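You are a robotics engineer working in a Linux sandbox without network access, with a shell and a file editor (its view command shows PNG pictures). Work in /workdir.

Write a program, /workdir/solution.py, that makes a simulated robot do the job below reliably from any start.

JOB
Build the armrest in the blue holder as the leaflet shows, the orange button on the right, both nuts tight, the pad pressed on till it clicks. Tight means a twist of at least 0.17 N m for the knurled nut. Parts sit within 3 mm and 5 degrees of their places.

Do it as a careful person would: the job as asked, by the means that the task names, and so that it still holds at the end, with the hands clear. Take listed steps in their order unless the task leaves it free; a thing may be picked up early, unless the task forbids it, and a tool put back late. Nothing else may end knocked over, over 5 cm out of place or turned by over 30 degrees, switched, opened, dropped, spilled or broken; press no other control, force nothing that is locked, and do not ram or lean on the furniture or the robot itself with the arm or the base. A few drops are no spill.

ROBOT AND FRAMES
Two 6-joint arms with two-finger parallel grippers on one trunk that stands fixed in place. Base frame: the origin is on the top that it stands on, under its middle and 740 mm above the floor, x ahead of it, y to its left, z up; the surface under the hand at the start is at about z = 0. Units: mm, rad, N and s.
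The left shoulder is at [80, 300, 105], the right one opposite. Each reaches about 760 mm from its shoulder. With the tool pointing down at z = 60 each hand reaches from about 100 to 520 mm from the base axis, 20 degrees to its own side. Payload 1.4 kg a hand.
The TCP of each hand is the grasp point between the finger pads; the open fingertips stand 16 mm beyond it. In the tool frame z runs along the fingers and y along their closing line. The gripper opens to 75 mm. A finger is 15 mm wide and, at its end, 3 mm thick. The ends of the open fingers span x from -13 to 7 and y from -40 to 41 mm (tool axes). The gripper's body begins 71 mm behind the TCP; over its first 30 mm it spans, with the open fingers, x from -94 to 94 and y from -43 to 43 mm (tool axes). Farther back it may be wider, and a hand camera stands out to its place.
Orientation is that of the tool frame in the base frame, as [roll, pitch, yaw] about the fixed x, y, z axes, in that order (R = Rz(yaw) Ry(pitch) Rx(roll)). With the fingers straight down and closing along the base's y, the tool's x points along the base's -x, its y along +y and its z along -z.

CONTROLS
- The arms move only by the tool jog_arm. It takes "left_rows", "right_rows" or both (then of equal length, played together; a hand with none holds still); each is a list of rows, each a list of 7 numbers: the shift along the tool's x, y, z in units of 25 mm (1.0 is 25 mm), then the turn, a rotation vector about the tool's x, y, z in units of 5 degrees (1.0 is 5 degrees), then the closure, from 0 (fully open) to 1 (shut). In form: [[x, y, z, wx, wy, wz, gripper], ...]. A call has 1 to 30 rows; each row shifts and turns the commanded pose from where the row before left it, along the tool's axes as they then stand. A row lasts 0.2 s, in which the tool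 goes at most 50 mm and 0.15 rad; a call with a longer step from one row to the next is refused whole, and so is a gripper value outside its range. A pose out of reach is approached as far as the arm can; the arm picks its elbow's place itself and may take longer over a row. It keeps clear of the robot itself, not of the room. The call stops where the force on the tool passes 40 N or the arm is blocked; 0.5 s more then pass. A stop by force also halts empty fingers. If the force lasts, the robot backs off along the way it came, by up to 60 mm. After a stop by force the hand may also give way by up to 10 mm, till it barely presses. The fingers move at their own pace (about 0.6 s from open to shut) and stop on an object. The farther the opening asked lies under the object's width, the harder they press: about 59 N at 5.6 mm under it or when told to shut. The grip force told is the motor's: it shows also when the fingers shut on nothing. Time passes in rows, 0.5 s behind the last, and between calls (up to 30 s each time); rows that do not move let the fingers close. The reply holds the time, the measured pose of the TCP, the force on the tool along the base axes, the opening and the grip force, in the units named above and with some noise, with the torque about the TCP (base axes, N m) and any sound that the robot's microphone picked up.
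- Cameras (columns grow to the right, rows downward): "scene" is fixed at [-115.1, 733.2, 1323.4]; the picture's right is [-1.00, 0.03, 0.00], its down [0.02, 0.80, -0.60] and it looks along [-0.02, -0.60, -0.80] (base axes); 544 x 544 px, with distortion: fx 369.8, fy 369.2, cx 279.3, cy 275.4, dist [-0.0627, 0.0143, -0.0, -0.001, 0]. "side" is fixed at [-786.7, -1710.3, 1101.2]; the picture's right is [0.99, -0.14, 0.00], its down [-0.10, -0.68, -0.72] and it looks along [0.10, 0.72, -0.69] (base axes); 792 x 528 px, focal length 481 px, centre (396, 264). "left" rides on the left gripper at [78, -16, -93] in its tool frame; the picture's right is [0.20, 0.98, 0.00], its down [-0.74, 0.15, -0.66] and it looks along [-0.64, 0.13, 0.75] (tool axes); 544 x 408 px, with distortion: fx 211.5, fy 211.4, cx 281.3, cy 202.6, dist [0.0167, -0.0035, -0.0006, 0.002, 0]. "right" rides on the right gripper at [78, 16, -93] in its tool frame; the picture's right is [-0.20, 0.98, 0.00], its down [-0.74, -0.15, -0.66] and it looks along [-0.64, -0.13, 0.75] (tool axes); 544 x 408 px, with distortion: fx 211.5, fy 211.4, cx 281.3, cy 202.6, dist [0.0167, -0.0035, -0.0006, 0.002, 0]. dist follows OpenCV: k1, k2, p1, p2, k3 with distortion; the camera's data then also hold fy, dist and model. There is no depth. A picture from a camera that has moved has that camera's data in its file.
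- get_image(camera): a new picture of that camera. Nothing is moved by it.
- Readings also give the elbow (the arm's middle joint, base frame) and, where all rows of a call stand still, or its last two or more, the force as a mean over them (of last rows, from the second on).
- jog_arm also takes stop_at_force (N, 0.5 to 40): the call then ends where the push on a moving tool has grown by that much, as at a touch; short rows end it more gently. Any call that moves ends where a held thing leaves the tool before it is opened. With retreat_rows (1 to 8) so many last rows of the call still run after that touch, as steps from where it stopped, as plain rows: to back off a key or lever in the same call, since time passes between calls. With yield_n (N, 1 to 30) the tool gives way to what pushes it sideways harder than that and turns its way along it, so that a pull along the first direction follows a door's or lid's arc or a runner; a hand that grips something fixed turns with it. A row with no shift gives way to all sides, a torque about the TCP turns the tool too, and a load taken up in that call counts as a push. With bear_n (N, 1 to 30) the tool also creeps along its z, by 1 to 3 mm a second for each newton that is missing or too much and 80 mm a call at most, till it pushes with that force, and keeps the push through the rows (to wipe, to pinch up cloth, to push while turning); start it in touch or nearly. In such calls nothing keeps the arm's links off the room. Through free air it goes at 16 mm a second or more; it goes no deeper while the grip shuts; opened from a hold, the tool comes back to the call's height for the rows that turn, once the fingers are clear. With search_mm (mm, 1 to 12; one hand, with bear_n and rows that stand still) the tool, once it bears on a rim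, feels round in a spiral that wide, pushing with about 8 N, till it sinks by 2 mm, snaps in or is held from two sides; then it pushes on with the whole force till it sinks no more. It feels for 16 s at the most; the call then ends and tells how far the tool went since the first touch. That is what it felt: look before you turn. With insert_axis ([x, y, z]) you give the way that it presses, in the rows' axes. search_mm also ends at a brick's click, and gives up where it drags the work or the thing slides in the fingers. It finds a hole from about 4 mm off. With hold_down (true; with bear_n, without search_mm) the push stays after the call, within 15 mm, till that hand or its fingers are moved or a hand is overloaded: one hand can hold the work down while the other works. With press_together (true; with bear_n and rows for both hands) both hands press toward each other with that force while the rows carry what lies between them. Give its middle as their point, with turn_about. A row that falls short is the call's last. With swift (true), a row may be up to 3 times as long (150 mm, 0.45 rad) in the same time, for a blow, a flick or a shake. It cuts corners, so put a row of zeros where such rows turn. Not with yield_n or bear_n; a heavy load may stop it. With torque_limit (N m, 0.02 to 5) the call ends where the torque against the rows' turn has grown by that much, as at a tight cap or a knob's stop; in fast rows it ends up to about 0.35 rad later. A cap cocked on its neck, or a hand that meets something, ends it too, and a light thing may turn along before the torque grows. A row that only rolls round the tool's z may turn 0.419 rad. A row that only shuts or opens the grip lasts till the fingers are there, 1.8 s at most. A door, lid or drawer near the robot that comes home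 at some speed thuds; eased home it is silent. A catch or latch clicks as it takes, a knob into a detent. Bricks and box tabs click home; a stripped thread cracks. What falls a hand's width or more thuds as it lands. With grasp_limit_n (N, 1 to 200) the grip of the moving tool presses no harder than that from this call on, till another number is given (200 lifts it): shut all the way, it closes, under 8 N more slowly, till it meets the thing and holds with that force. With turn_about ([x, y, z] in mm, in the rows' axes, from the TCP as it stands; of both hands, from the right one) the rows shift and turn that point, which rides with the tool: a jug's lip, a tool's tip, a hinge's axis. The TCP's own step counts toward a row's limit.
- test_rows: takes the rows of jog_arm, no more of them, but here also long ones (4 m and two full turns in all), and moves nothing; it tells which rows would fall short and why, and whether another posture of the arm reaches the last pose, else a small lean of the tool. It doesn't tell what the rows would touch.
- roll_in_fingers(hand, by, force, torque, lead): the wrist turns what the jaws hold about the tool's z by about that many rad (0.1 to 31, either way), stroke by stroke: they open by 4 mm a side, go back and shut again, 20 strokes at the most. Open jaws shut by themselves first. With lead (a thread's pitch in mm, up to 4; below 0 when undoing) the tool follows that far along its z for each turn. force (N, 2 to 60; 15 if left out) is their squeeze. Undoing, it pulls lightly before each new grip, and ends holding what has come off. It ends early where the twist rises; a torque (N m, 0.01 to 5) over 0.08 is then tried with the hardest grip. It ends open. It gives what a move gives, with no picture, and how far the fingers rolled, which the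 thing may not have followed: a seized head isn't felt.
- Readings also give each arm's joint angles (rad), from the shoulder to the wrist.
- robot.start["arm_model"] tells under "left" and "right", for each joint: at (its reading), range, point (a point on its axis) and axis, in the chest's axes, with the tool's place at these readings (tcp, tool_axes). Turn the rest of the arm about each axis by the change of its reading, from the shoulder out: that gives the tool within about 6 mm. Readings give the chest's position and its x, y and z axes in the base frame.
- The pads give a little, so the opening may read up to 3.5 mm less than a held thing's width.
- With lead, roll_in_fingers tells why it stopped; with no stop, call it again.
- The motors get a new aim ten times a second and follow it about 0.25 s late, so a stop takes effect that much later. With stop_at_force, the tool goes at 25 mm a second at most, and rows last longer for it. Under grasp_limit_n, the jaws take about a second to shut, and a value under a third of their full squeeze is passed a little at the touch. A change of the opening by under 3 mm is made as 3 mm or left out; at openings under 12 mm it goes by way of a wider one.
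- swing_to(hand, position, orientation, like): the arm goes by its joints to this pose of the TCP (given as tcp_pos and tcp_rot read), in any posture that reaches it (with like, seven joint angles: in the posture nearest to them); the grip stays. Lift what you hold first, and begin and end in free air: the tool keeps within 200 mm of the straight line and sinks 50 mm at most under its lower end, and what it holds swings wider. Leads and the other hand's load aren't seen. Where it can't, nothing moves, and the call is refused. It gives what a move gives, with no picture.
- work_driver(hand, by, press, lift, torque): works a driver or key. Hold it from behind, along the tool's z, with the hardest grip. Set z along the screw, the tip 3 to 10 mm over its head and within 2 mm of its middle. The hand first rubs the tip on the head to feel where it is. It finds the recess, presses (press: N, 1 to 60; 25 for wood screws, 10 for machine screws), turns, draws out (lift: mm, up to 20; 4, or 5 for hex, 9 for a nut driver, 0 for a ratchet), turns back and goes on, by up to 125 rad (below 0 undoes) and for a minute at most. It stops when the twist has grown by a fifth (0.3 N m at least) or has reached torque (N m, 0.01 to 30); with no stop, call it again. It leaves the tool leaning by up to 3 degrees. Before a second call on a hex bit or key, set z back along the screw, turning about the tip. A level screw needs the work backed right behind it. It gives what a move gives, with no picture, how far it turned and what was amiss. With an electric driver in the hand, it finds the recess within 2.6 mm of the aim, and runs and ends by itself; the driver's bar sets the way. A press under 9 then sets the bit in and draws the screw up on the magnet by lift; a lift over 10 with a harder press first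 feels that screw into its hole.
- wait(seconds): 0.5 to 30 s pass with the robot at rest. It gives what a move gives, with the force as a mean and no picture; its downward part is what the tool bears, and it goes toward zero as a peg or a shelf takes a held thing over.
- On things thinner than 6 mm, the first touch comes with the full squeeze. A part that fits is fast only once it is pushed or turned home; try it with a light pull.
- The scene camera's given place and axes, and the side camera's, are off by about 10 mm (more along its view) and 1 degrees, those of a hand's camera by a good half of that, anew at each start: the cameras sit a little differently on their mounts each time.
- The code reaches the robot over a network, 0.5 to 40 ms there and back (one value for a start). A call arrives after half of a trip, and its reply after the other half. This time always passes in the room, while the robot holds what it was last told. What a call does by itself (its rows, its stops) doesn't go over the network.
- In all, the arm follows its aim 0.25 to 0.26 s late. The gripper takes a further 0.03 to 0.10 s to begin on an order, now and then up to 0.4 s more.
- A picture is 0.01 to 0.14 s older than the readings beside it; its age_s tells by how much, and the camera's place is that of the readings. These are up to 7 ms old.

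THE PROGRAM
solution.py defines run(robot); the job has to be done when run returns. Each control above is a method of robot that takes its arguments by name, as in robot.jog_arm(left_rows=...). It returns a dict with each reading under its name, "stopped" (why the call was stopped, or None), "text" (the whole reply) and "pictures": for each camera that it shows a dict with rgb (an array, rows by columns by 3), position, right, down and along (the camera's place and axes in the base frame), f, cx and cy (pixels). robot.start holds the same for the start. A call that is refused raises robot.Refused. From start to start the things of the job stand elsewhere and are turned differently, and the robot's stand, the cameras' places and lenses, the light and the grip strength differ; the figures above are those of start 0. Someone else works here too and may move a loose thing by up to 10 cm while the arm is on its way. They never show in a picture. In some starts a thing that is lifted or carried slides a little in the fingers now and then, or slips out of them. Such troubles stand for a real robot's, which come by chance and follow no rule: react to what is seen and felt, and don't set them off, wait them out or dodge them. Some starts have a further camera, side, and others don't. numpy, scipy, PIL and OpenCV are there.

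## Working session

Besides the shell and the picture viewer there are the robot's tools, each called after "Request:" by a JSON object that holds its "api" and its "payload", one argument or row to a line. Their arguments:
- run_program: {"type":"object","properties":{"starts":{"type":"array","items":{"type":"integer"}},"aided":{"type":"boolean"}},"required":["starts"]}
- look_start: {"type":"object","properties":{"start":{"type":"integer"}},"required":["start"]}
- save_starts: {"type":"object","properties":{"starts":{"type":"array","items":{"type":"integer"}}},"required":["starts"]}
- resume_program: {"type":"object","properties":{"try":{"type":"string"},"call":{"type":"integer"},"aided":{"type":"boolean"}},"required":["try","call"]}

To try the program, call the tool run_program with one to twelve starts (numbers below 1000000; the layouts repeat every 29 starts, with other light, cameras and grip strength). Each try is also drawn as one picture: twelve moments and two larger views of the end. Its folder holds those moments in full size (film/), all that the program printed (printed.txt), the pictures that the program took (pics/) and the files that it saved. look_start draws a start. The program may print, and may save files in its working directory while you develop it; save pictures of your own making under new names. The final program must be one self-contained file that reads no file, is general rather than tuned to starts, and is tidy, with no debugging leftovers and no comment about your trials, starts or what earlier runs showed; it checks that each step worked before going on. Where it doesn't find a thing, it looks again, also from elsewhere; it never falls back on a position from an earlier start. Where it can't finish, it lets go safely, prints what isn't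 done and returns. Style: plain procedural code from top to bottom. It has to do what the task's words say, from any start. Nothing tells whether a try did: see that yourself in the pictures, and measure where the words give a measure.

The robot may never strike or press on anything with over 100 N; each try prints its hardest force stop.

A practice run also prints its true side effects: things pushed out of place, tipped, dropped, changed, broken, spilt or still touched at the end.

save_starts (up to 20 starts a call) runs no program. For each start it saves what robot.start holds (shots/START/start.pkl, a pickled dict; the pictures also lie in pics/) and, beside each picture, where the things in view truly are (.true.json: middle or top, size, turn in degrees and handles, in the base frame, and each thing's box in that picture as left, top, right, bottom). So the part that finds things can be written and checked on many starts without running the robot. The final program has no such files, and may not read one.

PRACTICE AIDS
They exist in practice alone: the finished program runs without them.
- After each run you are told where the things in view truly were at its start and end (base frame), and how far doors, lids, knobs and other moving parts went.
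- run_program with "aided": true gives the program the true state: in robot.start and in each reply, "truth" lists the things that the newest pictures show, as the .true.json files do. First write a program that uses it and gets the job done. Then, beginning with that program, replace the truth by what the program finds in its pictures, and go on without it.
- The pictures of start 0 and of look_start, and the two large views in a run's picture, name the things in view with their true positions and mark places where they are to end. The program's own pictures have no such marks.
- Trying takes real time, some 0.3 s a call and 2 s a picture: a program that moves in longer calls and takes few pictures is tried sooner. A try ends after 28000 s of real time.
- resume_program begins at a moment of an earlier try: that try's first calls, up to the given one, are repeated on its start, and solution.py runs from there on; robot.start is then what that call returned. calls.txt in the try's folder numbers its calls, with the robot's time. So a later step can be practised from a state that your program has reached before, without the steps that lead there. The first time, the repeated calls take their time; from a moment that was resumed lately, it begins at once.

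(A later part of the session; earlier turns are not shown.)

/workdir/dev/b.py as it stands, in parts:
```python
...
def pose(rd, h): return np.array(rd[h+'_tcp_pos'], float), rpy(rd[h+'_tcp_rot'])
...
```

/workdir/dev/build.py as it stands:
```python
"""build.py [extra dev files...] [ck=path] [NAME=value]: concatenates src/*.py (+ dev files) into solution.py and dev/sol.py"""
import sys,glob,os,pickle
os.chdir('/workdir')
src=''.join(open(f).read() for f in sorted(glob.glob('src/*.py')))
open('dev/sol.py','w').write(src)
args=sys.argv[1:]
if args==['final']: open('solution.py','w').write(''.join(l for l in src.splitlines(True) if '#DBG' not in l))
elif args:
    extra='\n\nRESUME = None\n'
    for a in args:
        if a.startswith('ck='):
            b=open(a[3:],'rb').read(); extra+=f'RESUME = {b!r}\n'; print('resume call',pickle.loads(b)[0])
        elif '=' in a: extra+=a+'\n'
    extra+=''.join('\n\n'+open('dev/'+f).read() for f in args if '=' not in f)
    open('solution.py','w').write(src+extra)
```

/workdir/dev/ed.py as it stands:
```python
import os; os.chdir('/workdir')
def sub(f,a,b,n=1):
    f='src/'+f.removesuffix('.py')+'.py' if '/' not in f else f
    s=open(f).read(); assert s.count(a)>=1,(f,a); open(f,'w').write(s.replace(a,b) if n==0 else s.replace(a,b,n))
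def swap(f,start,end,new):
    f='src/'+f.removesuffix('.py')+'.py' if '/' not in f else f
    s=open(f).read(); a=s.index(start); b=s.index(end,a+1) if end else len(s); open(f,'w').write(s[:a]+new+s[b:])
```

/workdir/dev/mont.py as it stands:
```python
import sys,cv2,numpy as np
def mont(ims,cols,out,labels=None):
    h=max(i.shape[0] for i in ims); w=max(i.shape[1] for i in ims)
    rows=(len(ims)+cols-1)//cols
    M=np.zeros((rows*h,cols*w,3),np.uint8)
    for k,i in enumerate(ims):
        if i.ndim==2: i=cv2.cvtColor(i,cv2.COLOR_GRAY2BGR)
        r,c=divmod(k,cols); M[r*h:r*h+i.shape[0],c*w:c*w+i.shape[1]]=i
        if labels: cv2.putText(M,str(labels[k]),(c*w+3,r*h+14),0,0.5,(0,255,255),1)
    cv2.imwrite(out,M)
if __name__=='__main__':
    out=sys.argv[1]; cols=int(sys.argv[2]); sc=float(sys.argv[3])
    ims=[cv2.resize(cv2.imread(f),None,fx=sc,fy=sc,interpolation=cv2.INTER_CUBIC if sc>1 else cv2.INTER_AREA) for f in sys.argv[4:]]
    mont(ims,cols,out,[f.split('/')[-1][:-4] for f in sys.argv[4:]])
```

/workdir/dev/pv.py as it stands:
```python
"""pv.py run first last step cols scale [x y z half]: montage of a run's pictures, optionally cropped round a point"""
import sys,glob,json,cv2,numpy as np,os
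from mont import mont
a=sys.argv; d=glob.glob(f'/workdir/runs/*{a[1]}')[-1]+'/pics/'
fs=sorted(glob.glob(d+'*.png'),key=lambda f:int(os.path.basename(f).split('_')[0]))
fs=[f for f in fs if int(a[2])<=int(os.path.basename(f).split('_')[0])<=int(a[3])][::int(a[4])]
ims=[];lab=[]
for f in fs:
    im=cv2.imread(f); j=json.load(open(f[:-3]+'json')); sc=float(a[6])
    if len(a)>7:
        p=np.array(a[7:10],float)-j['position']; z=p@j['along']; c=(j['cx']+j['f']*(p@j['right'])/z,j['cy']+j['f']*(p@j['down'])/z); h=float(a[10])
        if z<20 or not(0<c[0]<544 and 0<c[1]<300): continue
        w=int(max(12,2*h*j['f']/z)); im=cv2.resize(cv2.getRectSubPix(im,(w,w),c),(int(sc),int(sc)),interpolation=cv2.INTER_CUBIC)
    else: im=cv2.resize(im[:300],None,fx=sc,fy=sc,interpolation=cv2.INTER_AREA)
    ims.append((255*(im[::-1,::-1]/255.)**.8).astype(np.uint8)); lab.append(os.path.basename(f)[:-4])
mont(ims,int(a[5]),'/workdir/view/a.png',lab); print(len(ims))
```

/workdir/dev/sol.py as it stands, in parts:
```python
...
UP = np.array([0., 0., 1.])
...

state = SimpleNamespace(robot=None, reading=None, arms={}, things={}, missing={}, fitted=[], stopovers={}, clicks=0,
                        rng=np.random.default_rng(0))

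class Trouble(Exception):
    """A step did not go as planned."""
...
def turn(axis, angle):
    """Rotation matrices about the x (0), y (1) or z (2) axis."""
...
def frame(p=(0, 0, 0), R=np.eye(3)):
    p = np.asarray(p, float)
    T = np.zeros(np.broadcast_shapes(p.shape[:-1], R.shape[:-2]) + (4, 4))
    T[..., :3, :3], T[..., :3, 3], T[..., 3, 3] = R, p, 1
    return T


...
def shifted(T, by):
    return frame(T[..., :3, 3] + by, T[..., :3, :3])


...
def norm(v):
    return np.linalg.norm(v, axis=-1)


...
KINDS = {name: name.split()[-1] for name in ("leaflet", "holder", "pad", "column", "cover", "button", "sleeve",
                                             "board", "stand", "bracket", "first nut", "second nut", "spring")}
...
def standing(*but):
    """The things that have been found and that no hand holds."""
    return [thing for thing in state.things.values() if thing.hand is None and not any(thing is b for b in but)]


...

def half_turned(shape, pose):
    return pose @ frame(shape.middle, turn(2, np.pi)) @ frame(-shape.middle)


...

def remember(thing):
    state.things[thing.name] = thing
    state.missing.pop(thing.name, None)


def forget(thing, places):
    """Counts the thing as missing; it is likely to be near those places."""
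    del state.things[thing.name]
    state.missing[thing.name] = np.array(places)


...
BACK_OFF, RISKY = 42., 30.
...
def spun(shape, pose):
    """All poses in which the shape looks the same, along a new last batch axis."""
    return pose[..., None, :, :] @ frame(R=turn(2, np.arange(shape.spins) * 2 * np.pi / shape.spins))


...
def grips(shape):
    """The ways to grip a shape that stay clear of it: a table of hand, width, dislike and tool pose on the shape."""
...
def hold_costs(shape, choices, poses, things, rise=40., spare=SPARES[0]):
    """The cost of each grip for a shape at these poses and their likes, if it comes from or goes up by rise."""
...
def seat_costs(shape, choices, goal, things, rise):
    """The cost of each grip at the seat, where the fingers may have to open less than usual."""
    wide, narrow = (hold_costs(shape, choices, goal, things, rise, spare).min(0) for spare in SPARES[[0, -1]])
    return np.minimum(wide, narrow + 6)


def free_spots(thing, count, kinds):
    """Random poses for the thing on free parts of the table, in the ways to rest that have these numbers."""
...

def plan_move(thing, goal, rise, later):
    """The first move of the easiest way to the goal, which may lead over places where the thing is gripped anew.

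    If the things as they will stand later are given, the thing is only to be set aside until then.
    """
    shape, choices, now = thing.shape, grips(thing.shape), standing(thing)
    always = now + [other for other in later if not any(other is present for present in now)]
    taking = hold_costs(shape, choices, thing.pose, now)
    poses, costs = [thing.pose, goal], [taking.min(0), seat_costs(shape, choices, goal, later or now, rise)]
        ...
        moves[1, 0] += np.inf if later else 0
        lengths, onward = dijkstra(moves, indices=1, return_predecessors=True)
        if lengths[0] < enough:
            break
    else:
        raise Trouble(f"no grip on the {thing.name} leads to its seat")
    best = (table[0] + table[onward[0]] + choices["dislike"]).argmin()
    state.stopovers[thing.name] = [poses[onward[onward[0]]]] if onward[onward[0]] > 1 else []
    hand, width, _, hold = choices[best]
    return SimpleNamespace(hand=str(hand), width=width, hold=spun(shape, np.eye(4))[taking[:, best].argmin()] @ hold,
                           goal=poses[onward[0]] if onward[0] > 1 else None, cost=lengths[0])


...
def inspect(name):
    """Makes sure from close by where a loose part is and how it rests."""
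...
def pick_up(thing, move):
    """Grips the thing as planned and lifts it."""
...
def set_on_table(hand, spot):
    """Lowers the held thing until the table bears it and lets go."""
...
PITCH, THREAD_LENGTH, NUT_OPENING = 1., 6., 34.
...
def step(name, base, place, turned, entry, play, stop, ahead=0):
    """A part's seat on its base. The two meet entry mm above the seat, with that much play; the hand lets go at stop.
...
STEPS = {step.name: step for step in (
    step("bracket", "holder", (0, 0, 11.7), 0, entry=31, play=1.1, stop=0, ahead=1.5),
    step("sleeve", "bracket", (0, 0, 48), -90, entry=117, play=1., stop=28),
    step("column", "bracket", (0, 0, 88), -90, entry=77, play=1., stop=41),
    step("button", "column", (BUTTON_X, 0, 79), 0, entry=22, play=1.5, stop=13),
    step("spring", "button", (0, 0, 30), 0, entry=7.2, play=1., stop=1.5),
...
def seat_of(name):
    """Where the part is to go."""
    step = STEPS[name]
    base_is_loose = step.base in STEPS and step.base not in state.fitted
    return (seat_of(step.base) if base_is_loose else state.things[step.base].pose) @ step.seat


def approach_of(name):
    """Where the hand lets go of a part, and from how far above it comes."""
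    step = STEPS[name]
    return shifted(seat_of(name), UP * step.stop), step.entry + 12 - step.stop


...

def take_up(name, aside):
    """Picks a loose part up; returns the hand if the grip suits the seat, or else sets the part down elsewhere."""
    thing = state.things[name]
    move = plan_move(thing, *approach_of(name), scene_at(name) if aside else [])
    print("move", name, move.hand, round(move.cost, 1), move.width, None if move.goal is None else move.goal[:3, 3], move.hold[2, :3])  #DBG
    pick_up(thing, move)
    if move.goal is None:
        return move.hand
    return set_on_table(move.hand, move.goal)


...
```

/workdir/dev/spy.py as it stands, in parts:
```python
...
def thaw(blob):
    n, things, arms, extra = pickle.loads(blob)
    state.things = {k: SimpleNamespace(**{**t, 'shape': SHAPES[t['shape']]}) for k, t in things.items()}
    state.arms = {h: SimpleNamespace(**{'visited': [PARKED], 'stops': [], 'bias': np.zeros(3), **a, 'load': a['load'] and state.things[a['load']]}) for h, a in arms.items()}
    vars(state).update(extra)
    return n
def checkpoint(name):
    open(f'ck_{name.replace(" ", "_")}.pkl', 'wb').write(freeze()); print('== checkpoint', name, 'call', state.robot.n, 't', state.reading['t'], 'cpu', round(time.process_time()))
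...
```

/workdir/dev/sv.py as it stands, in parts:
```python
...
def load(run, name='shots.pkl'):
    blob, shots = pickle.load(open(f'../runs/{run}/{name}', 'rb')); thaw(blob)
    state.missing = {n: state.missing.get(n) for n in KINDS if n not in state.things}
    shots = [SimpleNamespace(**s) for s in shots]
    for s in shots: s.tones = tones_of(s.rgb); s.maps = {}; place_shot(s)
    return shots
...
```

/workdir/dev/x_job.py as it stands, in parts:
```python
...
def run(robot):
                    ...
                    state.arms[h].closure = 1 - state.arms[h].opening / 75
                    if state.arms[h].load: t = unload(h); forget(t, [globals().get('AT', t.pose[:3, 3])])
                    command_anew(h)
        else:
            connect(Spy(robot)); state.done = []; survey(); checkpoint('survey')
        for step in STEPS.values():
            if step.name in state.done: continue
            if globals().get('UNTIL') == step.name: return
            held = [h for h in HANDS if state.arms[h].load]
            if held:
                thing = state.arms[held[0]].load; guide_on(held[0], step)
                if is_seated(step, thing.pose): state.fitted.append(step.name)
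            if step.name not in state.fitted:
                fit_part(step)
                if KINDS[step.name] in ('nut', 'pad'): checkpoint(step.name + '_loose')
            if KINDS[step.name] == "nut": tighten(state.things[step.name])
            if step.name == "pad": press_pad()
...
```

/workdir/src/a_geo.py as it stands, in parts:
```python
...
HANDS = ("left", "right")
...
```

View /workdir/view/a.png

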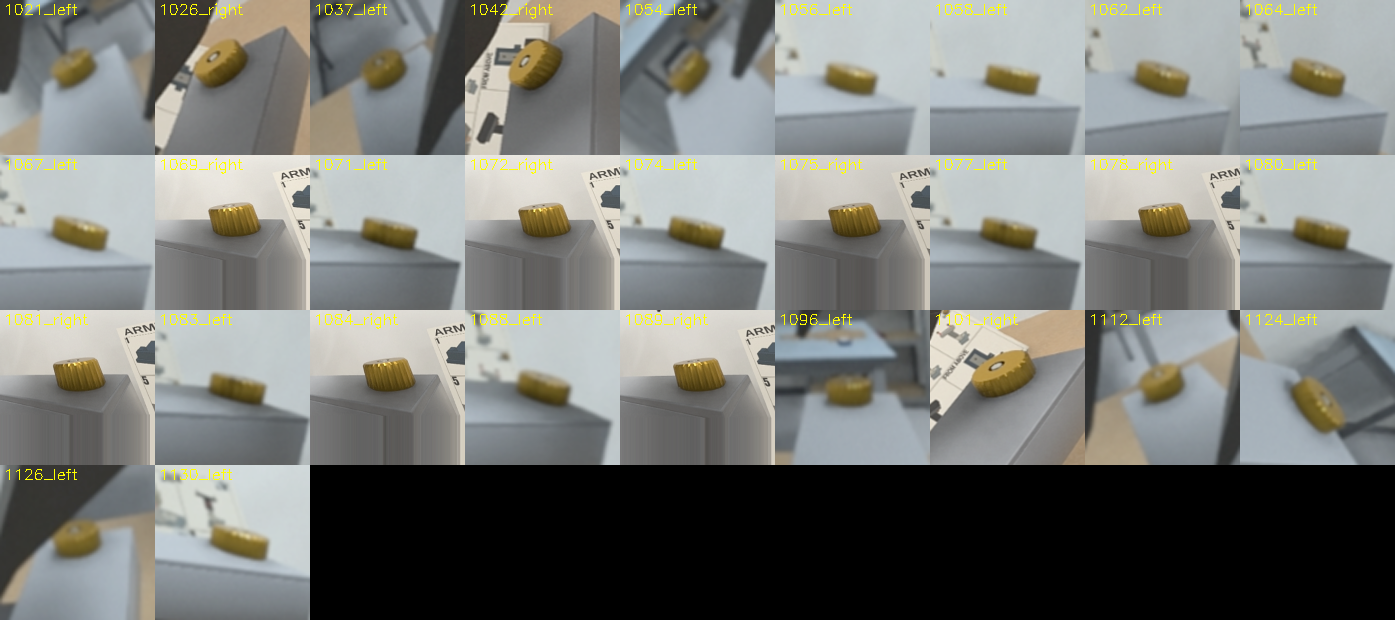

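```bash
cd /workdir/dev; python pv.py 051_start187 980 1170 1 10 140 277 175 230 28
```

```text
85
```

View /workdir/view/a.png

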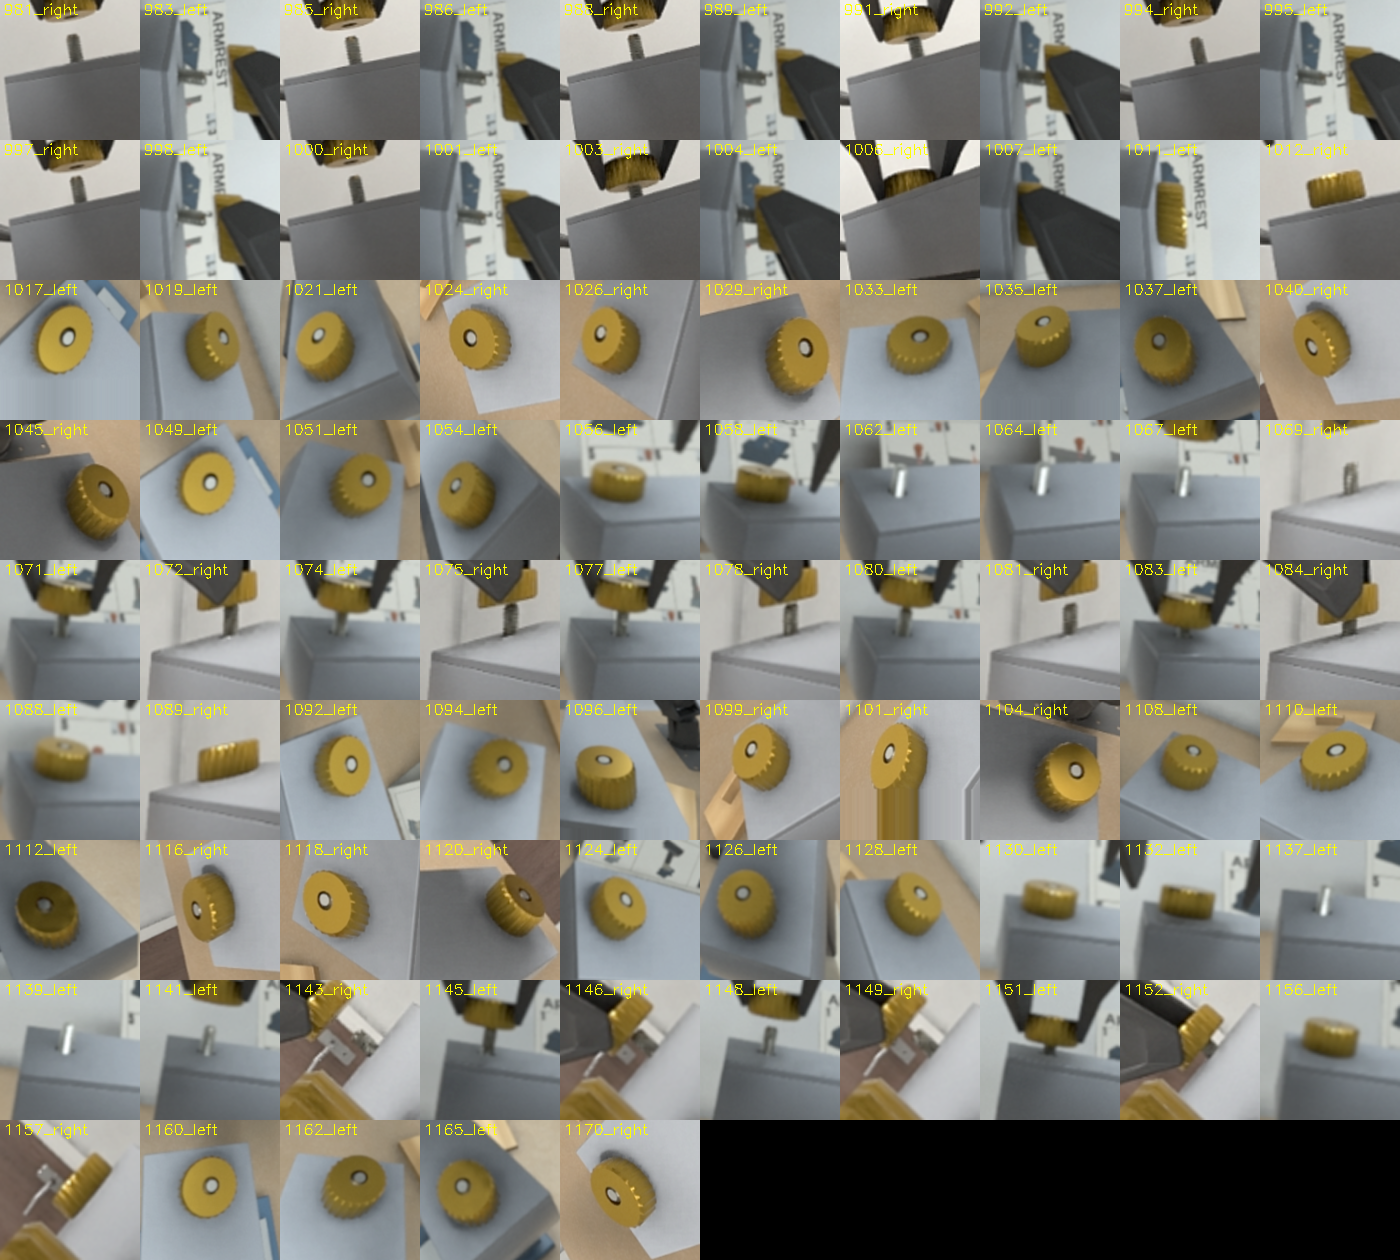

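```bash
cd /workdir/dev; python pv.py 051_start187 905 978 1 4 0.64; ls ../shots | tr '\n' ' '; for s in 13; do python - <<'E'
import json,glob
for f in glob.glob('/workdir/shots/13/**/*.true.json',recursive=True):
    t=json.load(open(f)); t=t['things'] if isinstance(t,dict) else t
    print(f[-25:],[(x['centre'],x.get('yaw')) for x in t if 'nut' in x['name']])
E
done
```

```text
25
0 1 10 11 12 13 14 15 16 17 18 19 2 20 21 22 23 24 25 26 27 28 29 3 30 31 32 33 34 35 36 37 38 39 4 5 6 7 8 9 3/pics/000_side.true.json []
/pics/000_scene.true.json []
/pics/000_right.true.json []
3/pics/000_left.true.json []
```

View /workdir/view/a.png

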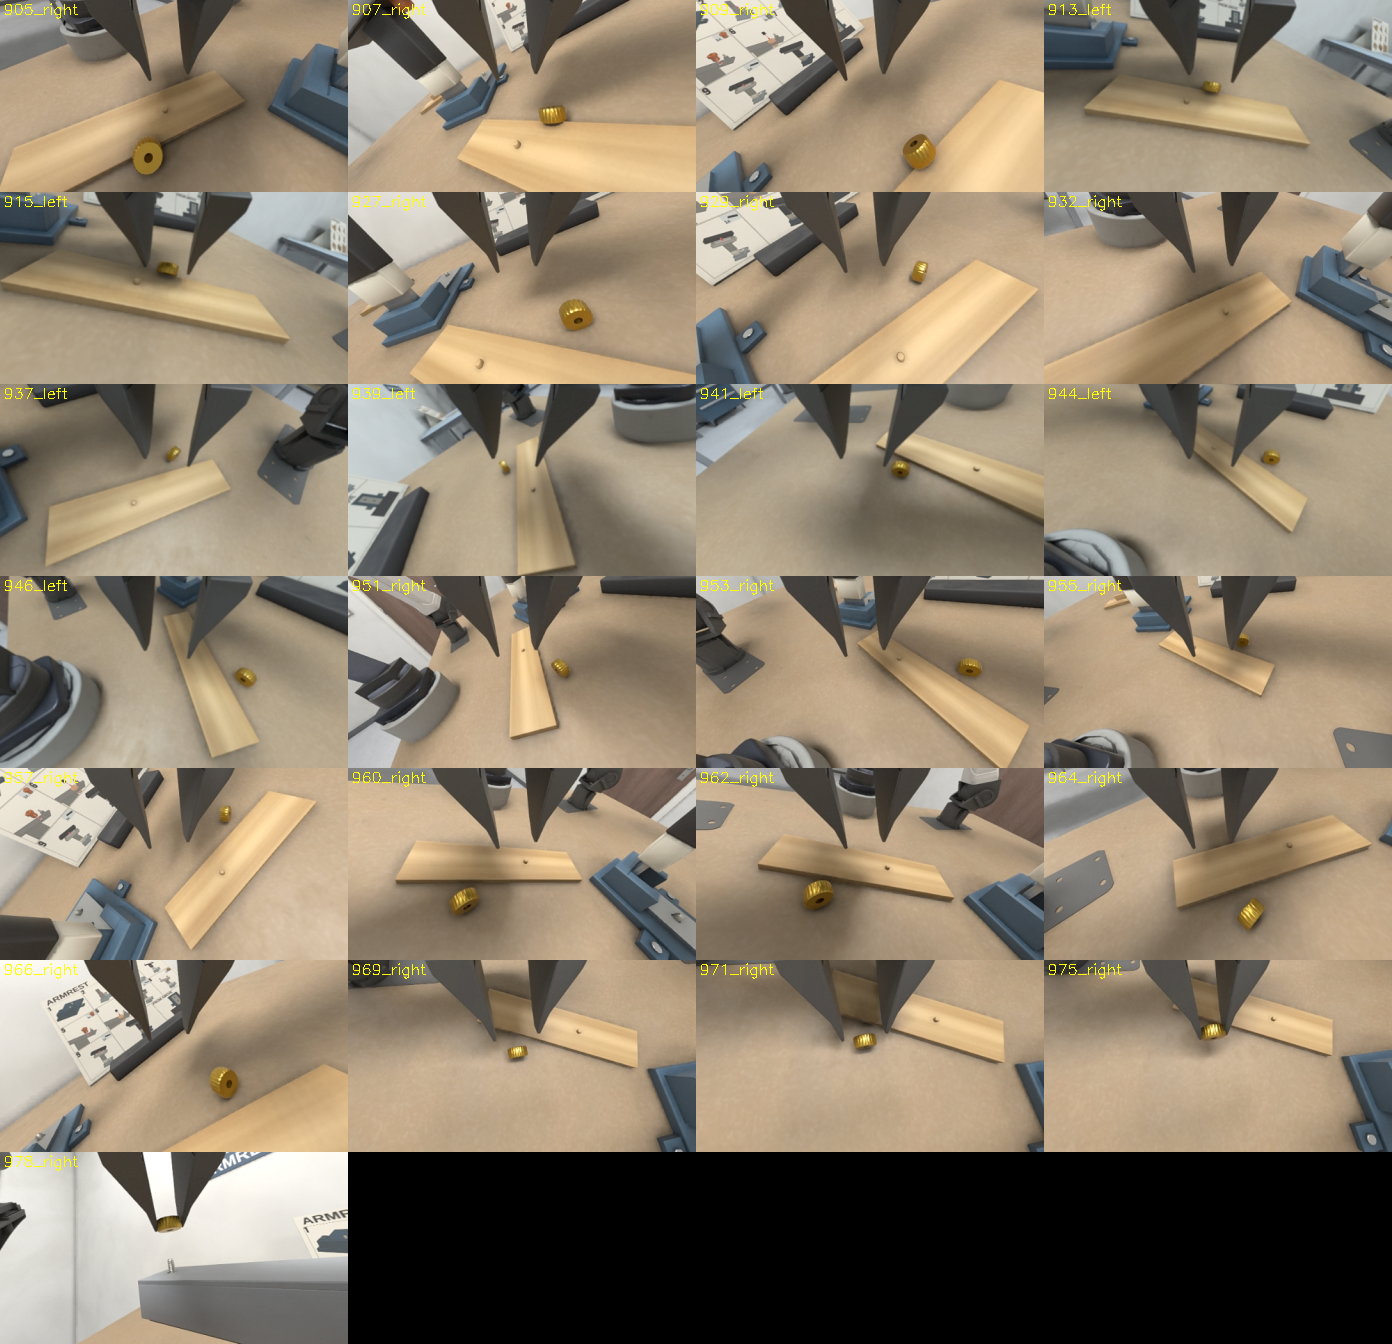

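```bash
cd /workdir && cp solution.py final_051.py && cp -r src src_bak_051 && cat > dev/e.py <<'E'
from ed import *
sub('a_geo','''fitted=[], stopovers={}, clicks=0,
                        rng=''','''fitted=[], stopovers={}, facing={},
                        clicks=0, rng=''')
sub('f_find','''def half_turned(shape, pose):
    return pose @ frame(shape.middle, turn(2, np.pi)) @ frame(-shape.middle)''','''def half_turned(shape, pose, axis=2):
    return pose @ frame(shape.middle, turn(axis, np.pi)) @ frame(-shape.middle)''')
sub('f_find','''def remember(thing):
    state.things''','''def remember(thing):
    """Counts the thing as found. A nut's faces look alike: on its rim, its top is taken to face as it did before."""
    top = thing.pose[:3, 2]
    if KINDS[thing.name] == "nut" and top[2] < .5 and top @ state.facing.get(thing.name, top) < 0:
        thing.pose = half_turned(thing.shape, thing.pose, axis=0)
    state.things''')
sub('f_find','''    state.missing[thing.name] = np.array(places)
''','''    state.missing[thing.name], state.facing[thing.name] = np.array(places), thing.pose[:3, 2]
''')
sub('g_plan','''    hand, width, _, hold = choices[best]
    return SimpleNamespace(hand=str(hand), width=width, hold=spun(shape, np.eye(4))[taking[:, best].argmin()] @ hold,
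                           goal=poses[onward[0]] if onward[0] > 1 else None, cost=lengths[0])
''','''    return new_move(shape, choices[best], taking[:, best], poses[onward[0]] if onward[0] > 1 else None)


def plan_tipping(thing):
    """The easiest move that lays the thing on its side on a free part of the table."""
    shape, choices, things = thing.shape, grips(thing.shape), standing(thing)
    taking, spots = hold_costs(shape, choices, thing.pose, things), free_spots(thing, 30, [1])
    costs = np.array([hold_costs(shape, choices, spot, things).min(0) + taking.min(0) + choices["dislike"]
                      for spot in spots])
    if not np.isfinite(costs).any():
        raise Trouble(f"no hand can lay the {thing.name} on its side")
    spot, best = np.unravel_index(costs.argmin(), costs.shape)
    print("  tipping", costs.min(), spots[spot][:3, 3], choices[best]["hand"], choices[best]["hold"][2, :3])  #DBG
    return new_move(shape, choices[best], taking[:, best], spots[spot])
''')
sub('g_plan','''def plan_move(''','''def new_move(shape, choice, costs, goal):
    """A move with that grip, taken on whichever of the shape's like sides costs least; it has no goal if it is the last."""
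    hold = spun(shape, np.eye(4))[costs.argmin()] @ choice["hold"]
    return SimpleNamespace(hand=str(choice["hand"]), width=choice["width"], hold=hold, goal=goal)


def plan_move('''.replace("; it has no goal if it is the last","; the last one has no goal").replace("A move with that grip, taken on whichever of the shape's like sides costs least","A move with that grip, on whichever of the shape's like sides costs least"))
sub('k_job','round(move.cost, 1), ','')
sub('k_job','''def take_up(name, aside):
    """Picks a loose part up; returns the hand if the grip suits the seat, or else sets the part down elsewhere."""
    thing = state.things[name]
''','''def turn_over(nut):
    """Stands a nut on its rim on the table, so that it can be taken anew with its other face up."""
    move = plan_tipping(nut)
    pick_up(nut, move)
    set_on_table(move.hand, move.goal)
    nut.pose = half_turned(nut.shape, nut.pose, axis=0)


def take_up(name, aside):
    """Picks a loose part up; returns the hand if the grip suits the seat, or else sets the part down elsewhere."""
    thing = state.things[name]
    off = (thing.pose - seat_of(name))[:3, 3]
    if KINDS[name] == "nut" and norm(off + THREAD_LENGTH * UP) < 3.5:
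        print(f"The {name} has slid down its stud and is turned over.")
        return turn_over(thing)
''')
E
cd dev && python e.py && python build.py && cat > t_btn.py <<'E'
import glob,sys
exec(open('sol.py').read()); exec(open('lib.py').read()); exec(open('spy.py').read())
for f in sorted(glob.glob('../runs/049*/ck_column.pkl')):
    thaw(open(f,'rb').read()); th=state.things['button']; ch=grips(th.shape); now=standing(th)
    take_=hold_costs(th.shape,ch,th.pose,now).min(0); out=[]
    for stop in (13,7,5,3):
        STEPS['button'].stop=stop; c=seat_costs(th.shape,ch,approach_of('button')[0],now,approach_of('button')[1]); out.append((round(c.min(),1),round((c+take_+ch['dislike']).min(),1)))
    print(f[8:20],*[f'{a}/{b}' for a,b in out])
E
OPENBLAS_NUM_THREADS=1 python t_btn.py; ls ../runs/049_start175/*.pkl | tr '\n' ' '
```

```text
049_start120 1.2/3.3 1.2/3.3 1.2/3.3 1.4/3.7
049_start129 1.2/3.3 1.2/3.3 1.2/3.3 1.4/3.7
049_start150 1.2/4.7 1.1/4.7 1.1/4.7 1.4/5.1
049_start167 1.2/3.3 1.2/3.3 1.2/3.3 1.4/3.7
049_start170 1.2/69.6 1.2/39.6 1.2/72.2 1.5/72.1
049_start172 1.2/3.3 1.2/3.3 1.2/3.3 1.4/3.7
049_start175 1.2/3.3 1.1/3.3 1.1/3.3 1.4/3.7
049_start176 1.2/3.9 1.2/4.1 1.2/4.4 1.5/4.7
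../runs/049_start175/ck_bracket.pkl ../runs/049_start175/ck_bracket_held.pkl ../runs/049_start175/ck_button.pkl ../runs/049_start175/ck_button_held.pkl ../runs/049_start175/ck_column.pkl ../runs/049_start175/ck_column_held.pkl ../runs/049_start175/ck_cover.pkl ../runs/049_start175/ck_cover_held.pkl ../runs/049_start175/ck_first_nut.pkl ../runs/049_start175/ck_first_nut_held.pkl ../runs/049_start175/ck_first_nut_loose.pkl ../runs/049_start175/ck_pad.pkl ../runs/049_start175/ck_pad_held.pkl ../runs/049_start175/ck_pad_loose.pkl ../runs/049_start175/ck_second_nut.pkl ../runs/049_start175/ck_second_nut_held.pkl ../runs/049_start175/ck_second_nut_loose.pkl ../runs/049_start175/ck_sleeve.pkl ../runs/049_start175/ck_sleeve_held.pkl ../runs/049_start175/ck_spring.pkl ../runs/049_start175/ck_spring_held.pkl ../runs/049_start175/ck_survey.pkl ../runs/049_start175/find_278_but.pkl ../runs/049_start175/find_288_but.pkl ../runs/049_start175/find_294_but.pkl ../runs/049_start175/find_341_spr.pkl ../runs/049_start175/find_425_fir.pkl ../runs/049_start175/find_446_fir.pkl ../runs/049_start175/find_587_sec.pkl ../runs/049_start175/find_90_but.pkl ../runs/049_start175/lags.pkl ../runs/049_start175/log.pkl ../runs/049_start175/shots.pkl 
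```

```bash
cd /workdir && cat > dev/e.py <<'E'
from ed import *
sub('k_job','entry=22, play=1.5, stop=13','entry=22, play=1.5, stop=5')
sub('dev/x_job.py','''            held = [h for h in HANDS if''','''            if globals().get('FLIP') == step.name: inspect(step.name); turn_over(state.things[step.name]); checkpoint('flipped')
            held = [h for h in HANDS if''')
E
cd dev && python e.py && cd .. && python dev/build.py lib.py spy.py x_job.py ck=runs/049_start175/ck_cover.pkl 'FLIP="first nut"' 'UNTIL="second nut"'
```

```text
resume call 418
```

Request:
{"api": "resume_program", "payload": {
  "try": "049_start175",
  "call": 418
}}

```text
start 175: the program ran to its end; ended at 755 s after 7 calls; force stops 0; side effects: none; picture: runs/052_start175/film.png
truly, at the start (base frame, mm): arm bracket middle [228.0, 346.0, 83.0], turned 124.0 degrees; guide sleeve middle [259.0, 172.0, 20.0], turned 137.0 degrees; arm column middle [442.0, 8.0, 68.0], turned -101.0 degrees; height button middle [282.0, -87.0, 19.0], turned -18.0 degrees; head cover middle [345.0, -235.0, 13.0], turned -100.0 degrees; knurled nut middle [165.0, -157.0, 6.0], turned -122.0 degrees; knurled nut middle [165.0, -273.0, 6.0], turned -65.0 degrees; arm pad middle [449.0, -210.0, 16.0], turned -95.0 degrees; column stand middle [366.0, 300.0, 16.0], turned -90.0 degrees; fittings board middle [256.0, -230.0, 6.0], turned -90.0 degrees; leaflet middle [607.0, -246.0, 133.0], turned -91.0 degrees
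truly, at the end (base frame, mm): arm bracket middle [335.0, 0.0, 95.0], turned -90.0 degrees; guide sleeve middle [276.0, 0.0, 80.0], turned 90.0 degrees; arm column middle [277.0, 0.0, 168.0], turned -89.0 degrees; height button middle [278.0, -47.0, 198.0], turned 64.0 degrees; head cover middle [277.0, 1.0, 211.0], turned -89.0 degrees; knurled nut middle [165.0, -157.0, 6.0], turned -122.0 degrees; knurled nut middle [165.0, -273.0, 6.0], turned -65.0 degrees; arm pad middle [449.0, -210.0, 16.0], turned -95.0 degrees; fittings board middle [256.0, -230.0, 6.0], turned -90.0 degrees; column stand middle [366.0, 300.0, 16.0], turned -90.0 degrees; leaflet middle [607.0, -246.0, 133.0], turned -91.0 degrees
raise Trouble(f"no hand can lay the {thing.name} on its side") / <run_path>.Trouble: no hand can lay the first nut on its side
done 6 calls 425 cpu 11 MB 256
```

```bash
cd /workdir/dev && cat > t_nut.py <<'E'
import glob,sys,time
exec(open('sol.py').read()); exec(open('lib.py').read()); exec(open('spy.py').read())
for f in sorted(glob.glob('../runs/049*/ck_cover.pkl'))[int(sys.argv[1])::2]:
    for name in ('first nut','second nut'):
        thaw(open(f,'rb').read()); state.facing={}; th=state.things[name]
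        th.pose=shifted(seat_of(name),-6.3*UP); t=time.time()
        try: m=plan_tipping(th)
        except Trouble as e: print(f[8:20],name,e); continue
        th.pose=half_turned(th.shape,m.goal,0); t1=time.time()
        try: m=plan_move(th,*approach_of(name),[]); print(f[8:20],name,'then',m.hand,m.goal is None,m.hold[2,:3],round(t1-t),round(time.time()-t1))
        except Trouble as e: print(f[8:20],name,e)
E
export OPENBLAS_NUM_THREADS=1; (timeout 500 python t_nut.py 0 > o1.txt 2>&1 & timeout 500 python t_nut.py 1 > o2.txt 2>&1; wait); cat o1.txt o2.txt
```

```text
  tipping 7.558103734743548 [263.21 153.3   11.25] left [-0.82  0.   -0.57]
049_start120 first nut then left True [-0.94  0.   -0.34] 9 1
  tipping 7.5580967668179895 [263.21 153.3   11.25] left [-0.82  0.   -0.57]
049_start120 second nut then left True [-1.    0.   -0.09] 7 1
  tipping 7.733229114778811 [ 230.7  -347.22   11.25] right [-0.87  0.   -0.5 ]
049_start150 first nut then right True [-1.    0.   -0.09] 7 1
  tipping 7.733428575457689 [ 230.7  -347.22   11.25] right [-0.87  0.   -0.5 ]
049_start150 second nut then right True [-0.94  0.   -0.34] 6 0
  tipping 7.5637810293256305 [ 339.78 -217.37   11.25] right [-0.87  0.   -0.5 ]
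049_start170 first nut then right False [-0.91  0.    0.42] 7 2
  tipping 7.563780814197143 [ 339.78 -217.37   11.25] right [-0.87  0.   -0.5 ]
049_start170 second nut then right False [-0.91  0.    0.42] 6 3
  tipping 7.85936361985867 [203.78 230.88  11.25] left [-1.    0.   -0.09]
049_start175 first nut then left False [0.98 0.   0.17] 6 2
  tipping 7.6129065525375275 [ 157.9  -111.53   11.25] right [-0.87  0.   -0.5 ]
049_start175 second nut then right True [-0.98  0.   -0.17] 5 1
  tipping 7.557960751792409 [354.13 425.62  11.25] left [-0.82  0.   -0.57]
049_start129 first nut then left True [-0.94  0.   -0.34] 8 1
  tipping 7.557966470732074 [354.13 425.62  11.25] left [-0.82  0.   -0.57]
049_start129 second nut then left True [-0.94  0.   -0.34] 8 1
  tipping 7.578862463884863 [ 206.91 -189.42   11.25] right [-0.87  0.   -0.5 ]
049_start167 first nut then right True [-0.94  0.   -0.34] 7 1
  tipping 7.578949453392515 [ 206.91 -189.42   11.25] right [-0.87  0.   -0.5 ]
049_start167 second nut then right True [-0.94  0.   -0.34] 6 1
  tipping 7.558371827307677 [ 375.74 -227.96   11.25] right [-0.82  0.   -0.57]
049_start172 first nut then right True [-1.    0.   -0.09] 6 1
  tipping 7.558438826631465 [ 375.74 -227.96   11.25] right [-0.82  0.   -0.57]
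049_start172 second nut then right True [-1.  0.  0.] 6 1
  tipping 7.558060617709467 [ 269.39 -448.31   11.25] right [-0.82  0.   -0.57]
049_start176 first nut then right True [-0.87  0.   -0.5 ] 5 0
  tipping 7.5580605379553205 [ 269.39 -448.31   11.25] right [-0.82  0.   -0.57]
049_start176 second nut then right True [-0.94  0.   -0.34] 5 1
```

```bash
cd /workdir && cat > dev/e.py <<'E'
from ed import *
swap('g_plan','def plan_tipping',None,'''def plan_tipping(thing, goal, rise):
    """The move that lays the thing on its side where it is easiest to take on to the goal, its other end up."""
    shape, choices, things = thing.shape, grips(thing.shape), standing(thing)
    taking, seating = hold_costs(shape, choices, thing.pose, things), seat_costs(shape, choices, goal, things, rise)
    spots, costs = free_spots(thing, 24, [1]), []
    for spot in spots:
        down, up = hold_costs(shape, choices, np.array([spot, half_turned(shape, spot, axis=0)]), things).min(1)
        costs.append(taking.min(0) + choices["dislike"] + down + min((up + choices["dislike"] + seating).min(), RISKY))
    if not np.isfinite(costs).any():
        raise Trouble(f"no hand can lay the {thing.name} on its side")
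    spot, best = np.unravel_index(np.argmin(costs), np.shape(costs))
    print("  tipping", np.min(costs), spots[spot][:3, 3], choices[best]["hand"], choices[best]["hold"][2, :3])  #DBG
    return new_move(shape, choices[best], taking[:, best], spots[spot])
''')
sub('k_job','plan_tipping(nut)','plan_tipping(nut, *approach_of(nut.name))')
sub('dev/x_job.py',"== step.name: inspect(step.name); turn_over","== step.name: state.fitted.remove(step.name); turn_over")
sub('dev/t_nut.py','plan_tipping(th)','plan_tipping(th,*approach_of(name))')
E
cd dev && python e.py && cd .. && python dev/build.py lib.py spy.py x_job.py ck=runs/049_start175/ck_first_nut_loose.pkl 'FLIP="first nut"' 'UNTIL="second nut"'
```

```text
resume call 477
```

Request:
{"api": "resume_program", "payload": {
  "try": "049_start175",
  "call": 477
}}

```text
start 175: the program ran to its end; ended at 1351 s after 249 calls; force stops 0; side effects: none; picture: runs/053_start175/film.png
truly, at the start (base frame, mm): arm bracket middle [228.0, 346.0, 83.0], turned 124.0 degrees; guide sleeve middle [259.0, 172.0, 20.0], turned 137.0 degrees; arm column middle [442.0, 8.0, 68.0], turned -101.0 degrees; height button middle [282.0, -87.0, 19.0], turned -18.0 degrees; head cover middle [345.0, -235.0, 13.0], turned -100.0 degrees; knurled nut middle [165.0, -157.0, 6.0], turned -122.0 degrees; knurled nut middle [165.0, -273.0, 6.0], turned -65.0 degrees; arm pad middle [449.0, -210.0, 16.0], turned -95.0 degrees; column stand middle [366.0, 300.0, 16.0], turned -90.0 degrees; fittings board middle [256.0, -230.0, 6.0], turned -90.0 degrees; leaflet middle [607.0, -246.0, 133.0], turned -91.0 degrees
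truly, at the end (base frame, mm): arm bracket middle [335.0, 0.0, 95.0], turned -91.0 degrees; guide sleeve middle [277.0, 0.0, 80.0], turned 90.0 degrees; arm column middle [277.0, 0.0, 168.0], turned -91.0 degrees; height button middle [276.0, -47.0, 198.0], turned 57.0 degrees; head cover middle [276.0, 0.0, 211.0], turned -91.0 degrees; knurled nut middle [275.0, -75.0, 229.0], turned -172.0 degrees; arm pad middle [449.0, -210.0, 16.0], turned -95.0 degrees; fittings board middle [256.0, -230.0, 6.0], turned -90.0 degrees; column stand middle [366.0, 300.0, 16.0], turned -90.0 degrees; leaflet middle [607.0, -246.0, 133.0], turned -91.0 degrees

done 7 calls 726 cpu 37 MB 267
```

```bash
cd /workdir; grep -v "stroke" runs/053_start175/log.txt | cut -c1-190; grep stroke runs/053_start175/log.txt | tail -3
```

```text
  tipping 6.8222928258714575 [273.53 331.41  11.25] left [-0.94  0.   -0.34]
  pick first nut [ 0.92 90.52] [-0.03 -0.11  0.29 -1.43 -2.65  0.39] 480
  pick first nut [ 0.91 68.3 ] [ 0.87  0.29 -0.27 -2.91 -3.64  0.74] 482
  width 21.6 [-1.29  0.57 -0.7   0.01  0.01 -0.01]
  in hand 0.86 [-0.63 -0.14  0.89  0.14  0.82 -0.39] 487
  in hand 0.78 [ 0.08 -0.08 -0.07  0.02  0.15 -0.06] 490
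  on table [-0.88 -0.58  1.    0.   -0.   -0.01]
== checkpoint flipped call 495 t 871.6 cpu 8
  first nut  10  | [281 335  11] y-10 t90 c0.57 s0.75 m0.37 | [281 333   5] y-10 t0 c0.57 s0.40 m0.23 | [280 333   5] y97 t0 c0.55 s0.39 m0.21
  inspect first nut left 3 [281.24 335.15  10.92] 90 False 0.75
move first nut left 21.8 None [-0.94  0.   -0.34]
  pick first nut [  0.59 105.91] [ 0.03 -0.55 -0.02 -0.01  0.   -0.45] 503
  pick first nut [  0.66 124.99] [ 0.07  0.01 -0.05 -0.03  0.01 -0.29] 505
  width 21.6 [-0.11  0.    0.35 -0.    0.    0.  ]
  in hand 0.78 [-0.9  -0.19 -0.13  0.11 -1.02 -0.3 ] 509
== checkpoint first nut_held call 509 t 893.9 cpu 12
  in hand 0.87 [-0.6   0.06  0.82 -0.08 -0.53  0.21] 512
  guide first nut [ -2.7   1.1 -14.2  -0.1   0.   -0.7] [[0.87, 0.93], [0.82, 0.87]] 0.87 516
  guide first nut [ 1.4  0.1 -9.4 -0.4 -1.1 -0.3] [[0.85, 0.91], [0.86, 0.89]] 0.85 519
  guide first nut [ 0.3  0.8 -5.5 -0.8 -0.9 -1.1] [[0.88, 0.89], [0.87, 0.89]] 0.88 522
  guide first nut [-0.6 -0.2 -0.9 -0.8 -0.3 -0.8] [[0.92, 0.87], [0.88, 0.88]] 0.92 525
  seated first nut [-0.42 -0.43  0.26] [  0.24 205.97]
  seated first nut [-0.64 -0.14 -4.36] [  0.62 561.48]
  seated first nut [-0.52  0.22 -1.13] [  0.38 521.41]
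  first nut  19  | [274 -70 229] y57 t0 c0.62 s0.87 m0.54
  first nut  21  | [273 -72 229] y-104 t0 c0.64 s0.85 m0.54 | [273 -72 229] y130 t0 c0.56 s0.87 m0.49 | [273 -71 232] y-24 t35L c0.51 s0.58 m0.25
  inspect first nut right 3 [272.83 -71.86 229.02] 0 False 0.85
The first nut has slid down its stud and is turned over.
  tipping 11.457171892754989 [ 232.64 -395.72   11.25] right [-0.91  0.   -0.42]
  pick first nut [ 0.9  54.12] [-0.62  0.89  1.06 -0.01  0.01  0.02] 567
  pick first nut [ 0.89 61.78] [-0.95  1.13  1.79 -0.    0.    0.03] 569
  width 21.6 [-0.57 -0.22  0.33 -0.    0.    0.  ]
  in hand 0.92 [ 1.16 -0.03  0.91  0.13 -0.76 -0.23] 573
  in hand 0.84 [ 0.06  0.01 -0.1   0.02  0.38 -0.  ] 575
  on table [ 0.39 -0.58 -1.36  0.   -0.01 -0.01]
  first nut  32  | [ 237 -392   11] y136 t90 c0.54 s0.86 m0.40 | [ 235 -393    5] y83 t0 c0.53 s0.45 m0.24 | [ 238 -392   12] y-74 t39L c0.51 s0.51 m0.22
  inspect first nut right 3 [ 237.5  -392.39   11.16] 90 False 0.86
move first nut right 21.8 None [-0.98  0.   -0.17]
  pick first nut [  0.87 105.27] [-1.65 -0.51  0.17 -0.01  0.01  0.14] 588
  pick first nut [  0.89 120.55] [-2.26 -0.75  0.18 -0.02  0.03  0.52] 590
  width 21.8 [-0.98 -0.53  0.99 -0.   -0.    0.  ]
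  in hand 0.97 [ 0.49 -0.31  1.02  0.08 -1.36 -0.41] 594
== checkpoint first nut_held call 594 t 1068.5 cpu 34
  in hand 0.95 [-0.36 -0.14  0.26 -0.02  0.71  0.13] 597
  guide first nut [ -2.3  -0.3 -17.7   0.3  -0.1  -0.1] [[0.95, 0.87], [0.88, 0.59]] 0.81 601
  guide first nut [ 3.3  1.3 -8.1  0.4  0.1 -0.6] [[0.85, 0.93], [0.89, 0.65]] 0.76 604
  guide first nut [-0.1 -0.1 -7.1  0.6 -0.  -0.2] [[0.84, 0.95], [0.87, 0.55]] 0.8 607
  guide first nut [-0.8 -0.2 -6.2  0.1 -0.1  0.1] [[0.78, 0.92], [0.88, 0.5]] 0.78 610
  guide first nut [ 0.6 -0.4 -1.9 -0.8  0.2 -0.2] [[0.96, 0.93], [0.87, 0.35]] 0.8 613
  guide first nut [ 0.5 -0.5 -0.  -1.  -0.1 -0.3] [[0.96, 0.92], [0.87, 0.32]] 0.8 616
  seated first nut [-0.31  0.03 -0.2 ] [  0.89 162.64]
== checkpoint first nut_loose call 621 t 1098.6 cpu 36
== checkpoint first nut call 726 t 1350.9 cpu 37
  stroke 5.83 0.12 21.6 [271.72 -69.52 225.98] 715
  stroke 6.11 0.47 21.2 [271.72 -69.55 225.7 ] 720
  stroke 6.15 0.53 21.2 [269.72 -69.29 225.7 ] 724
```

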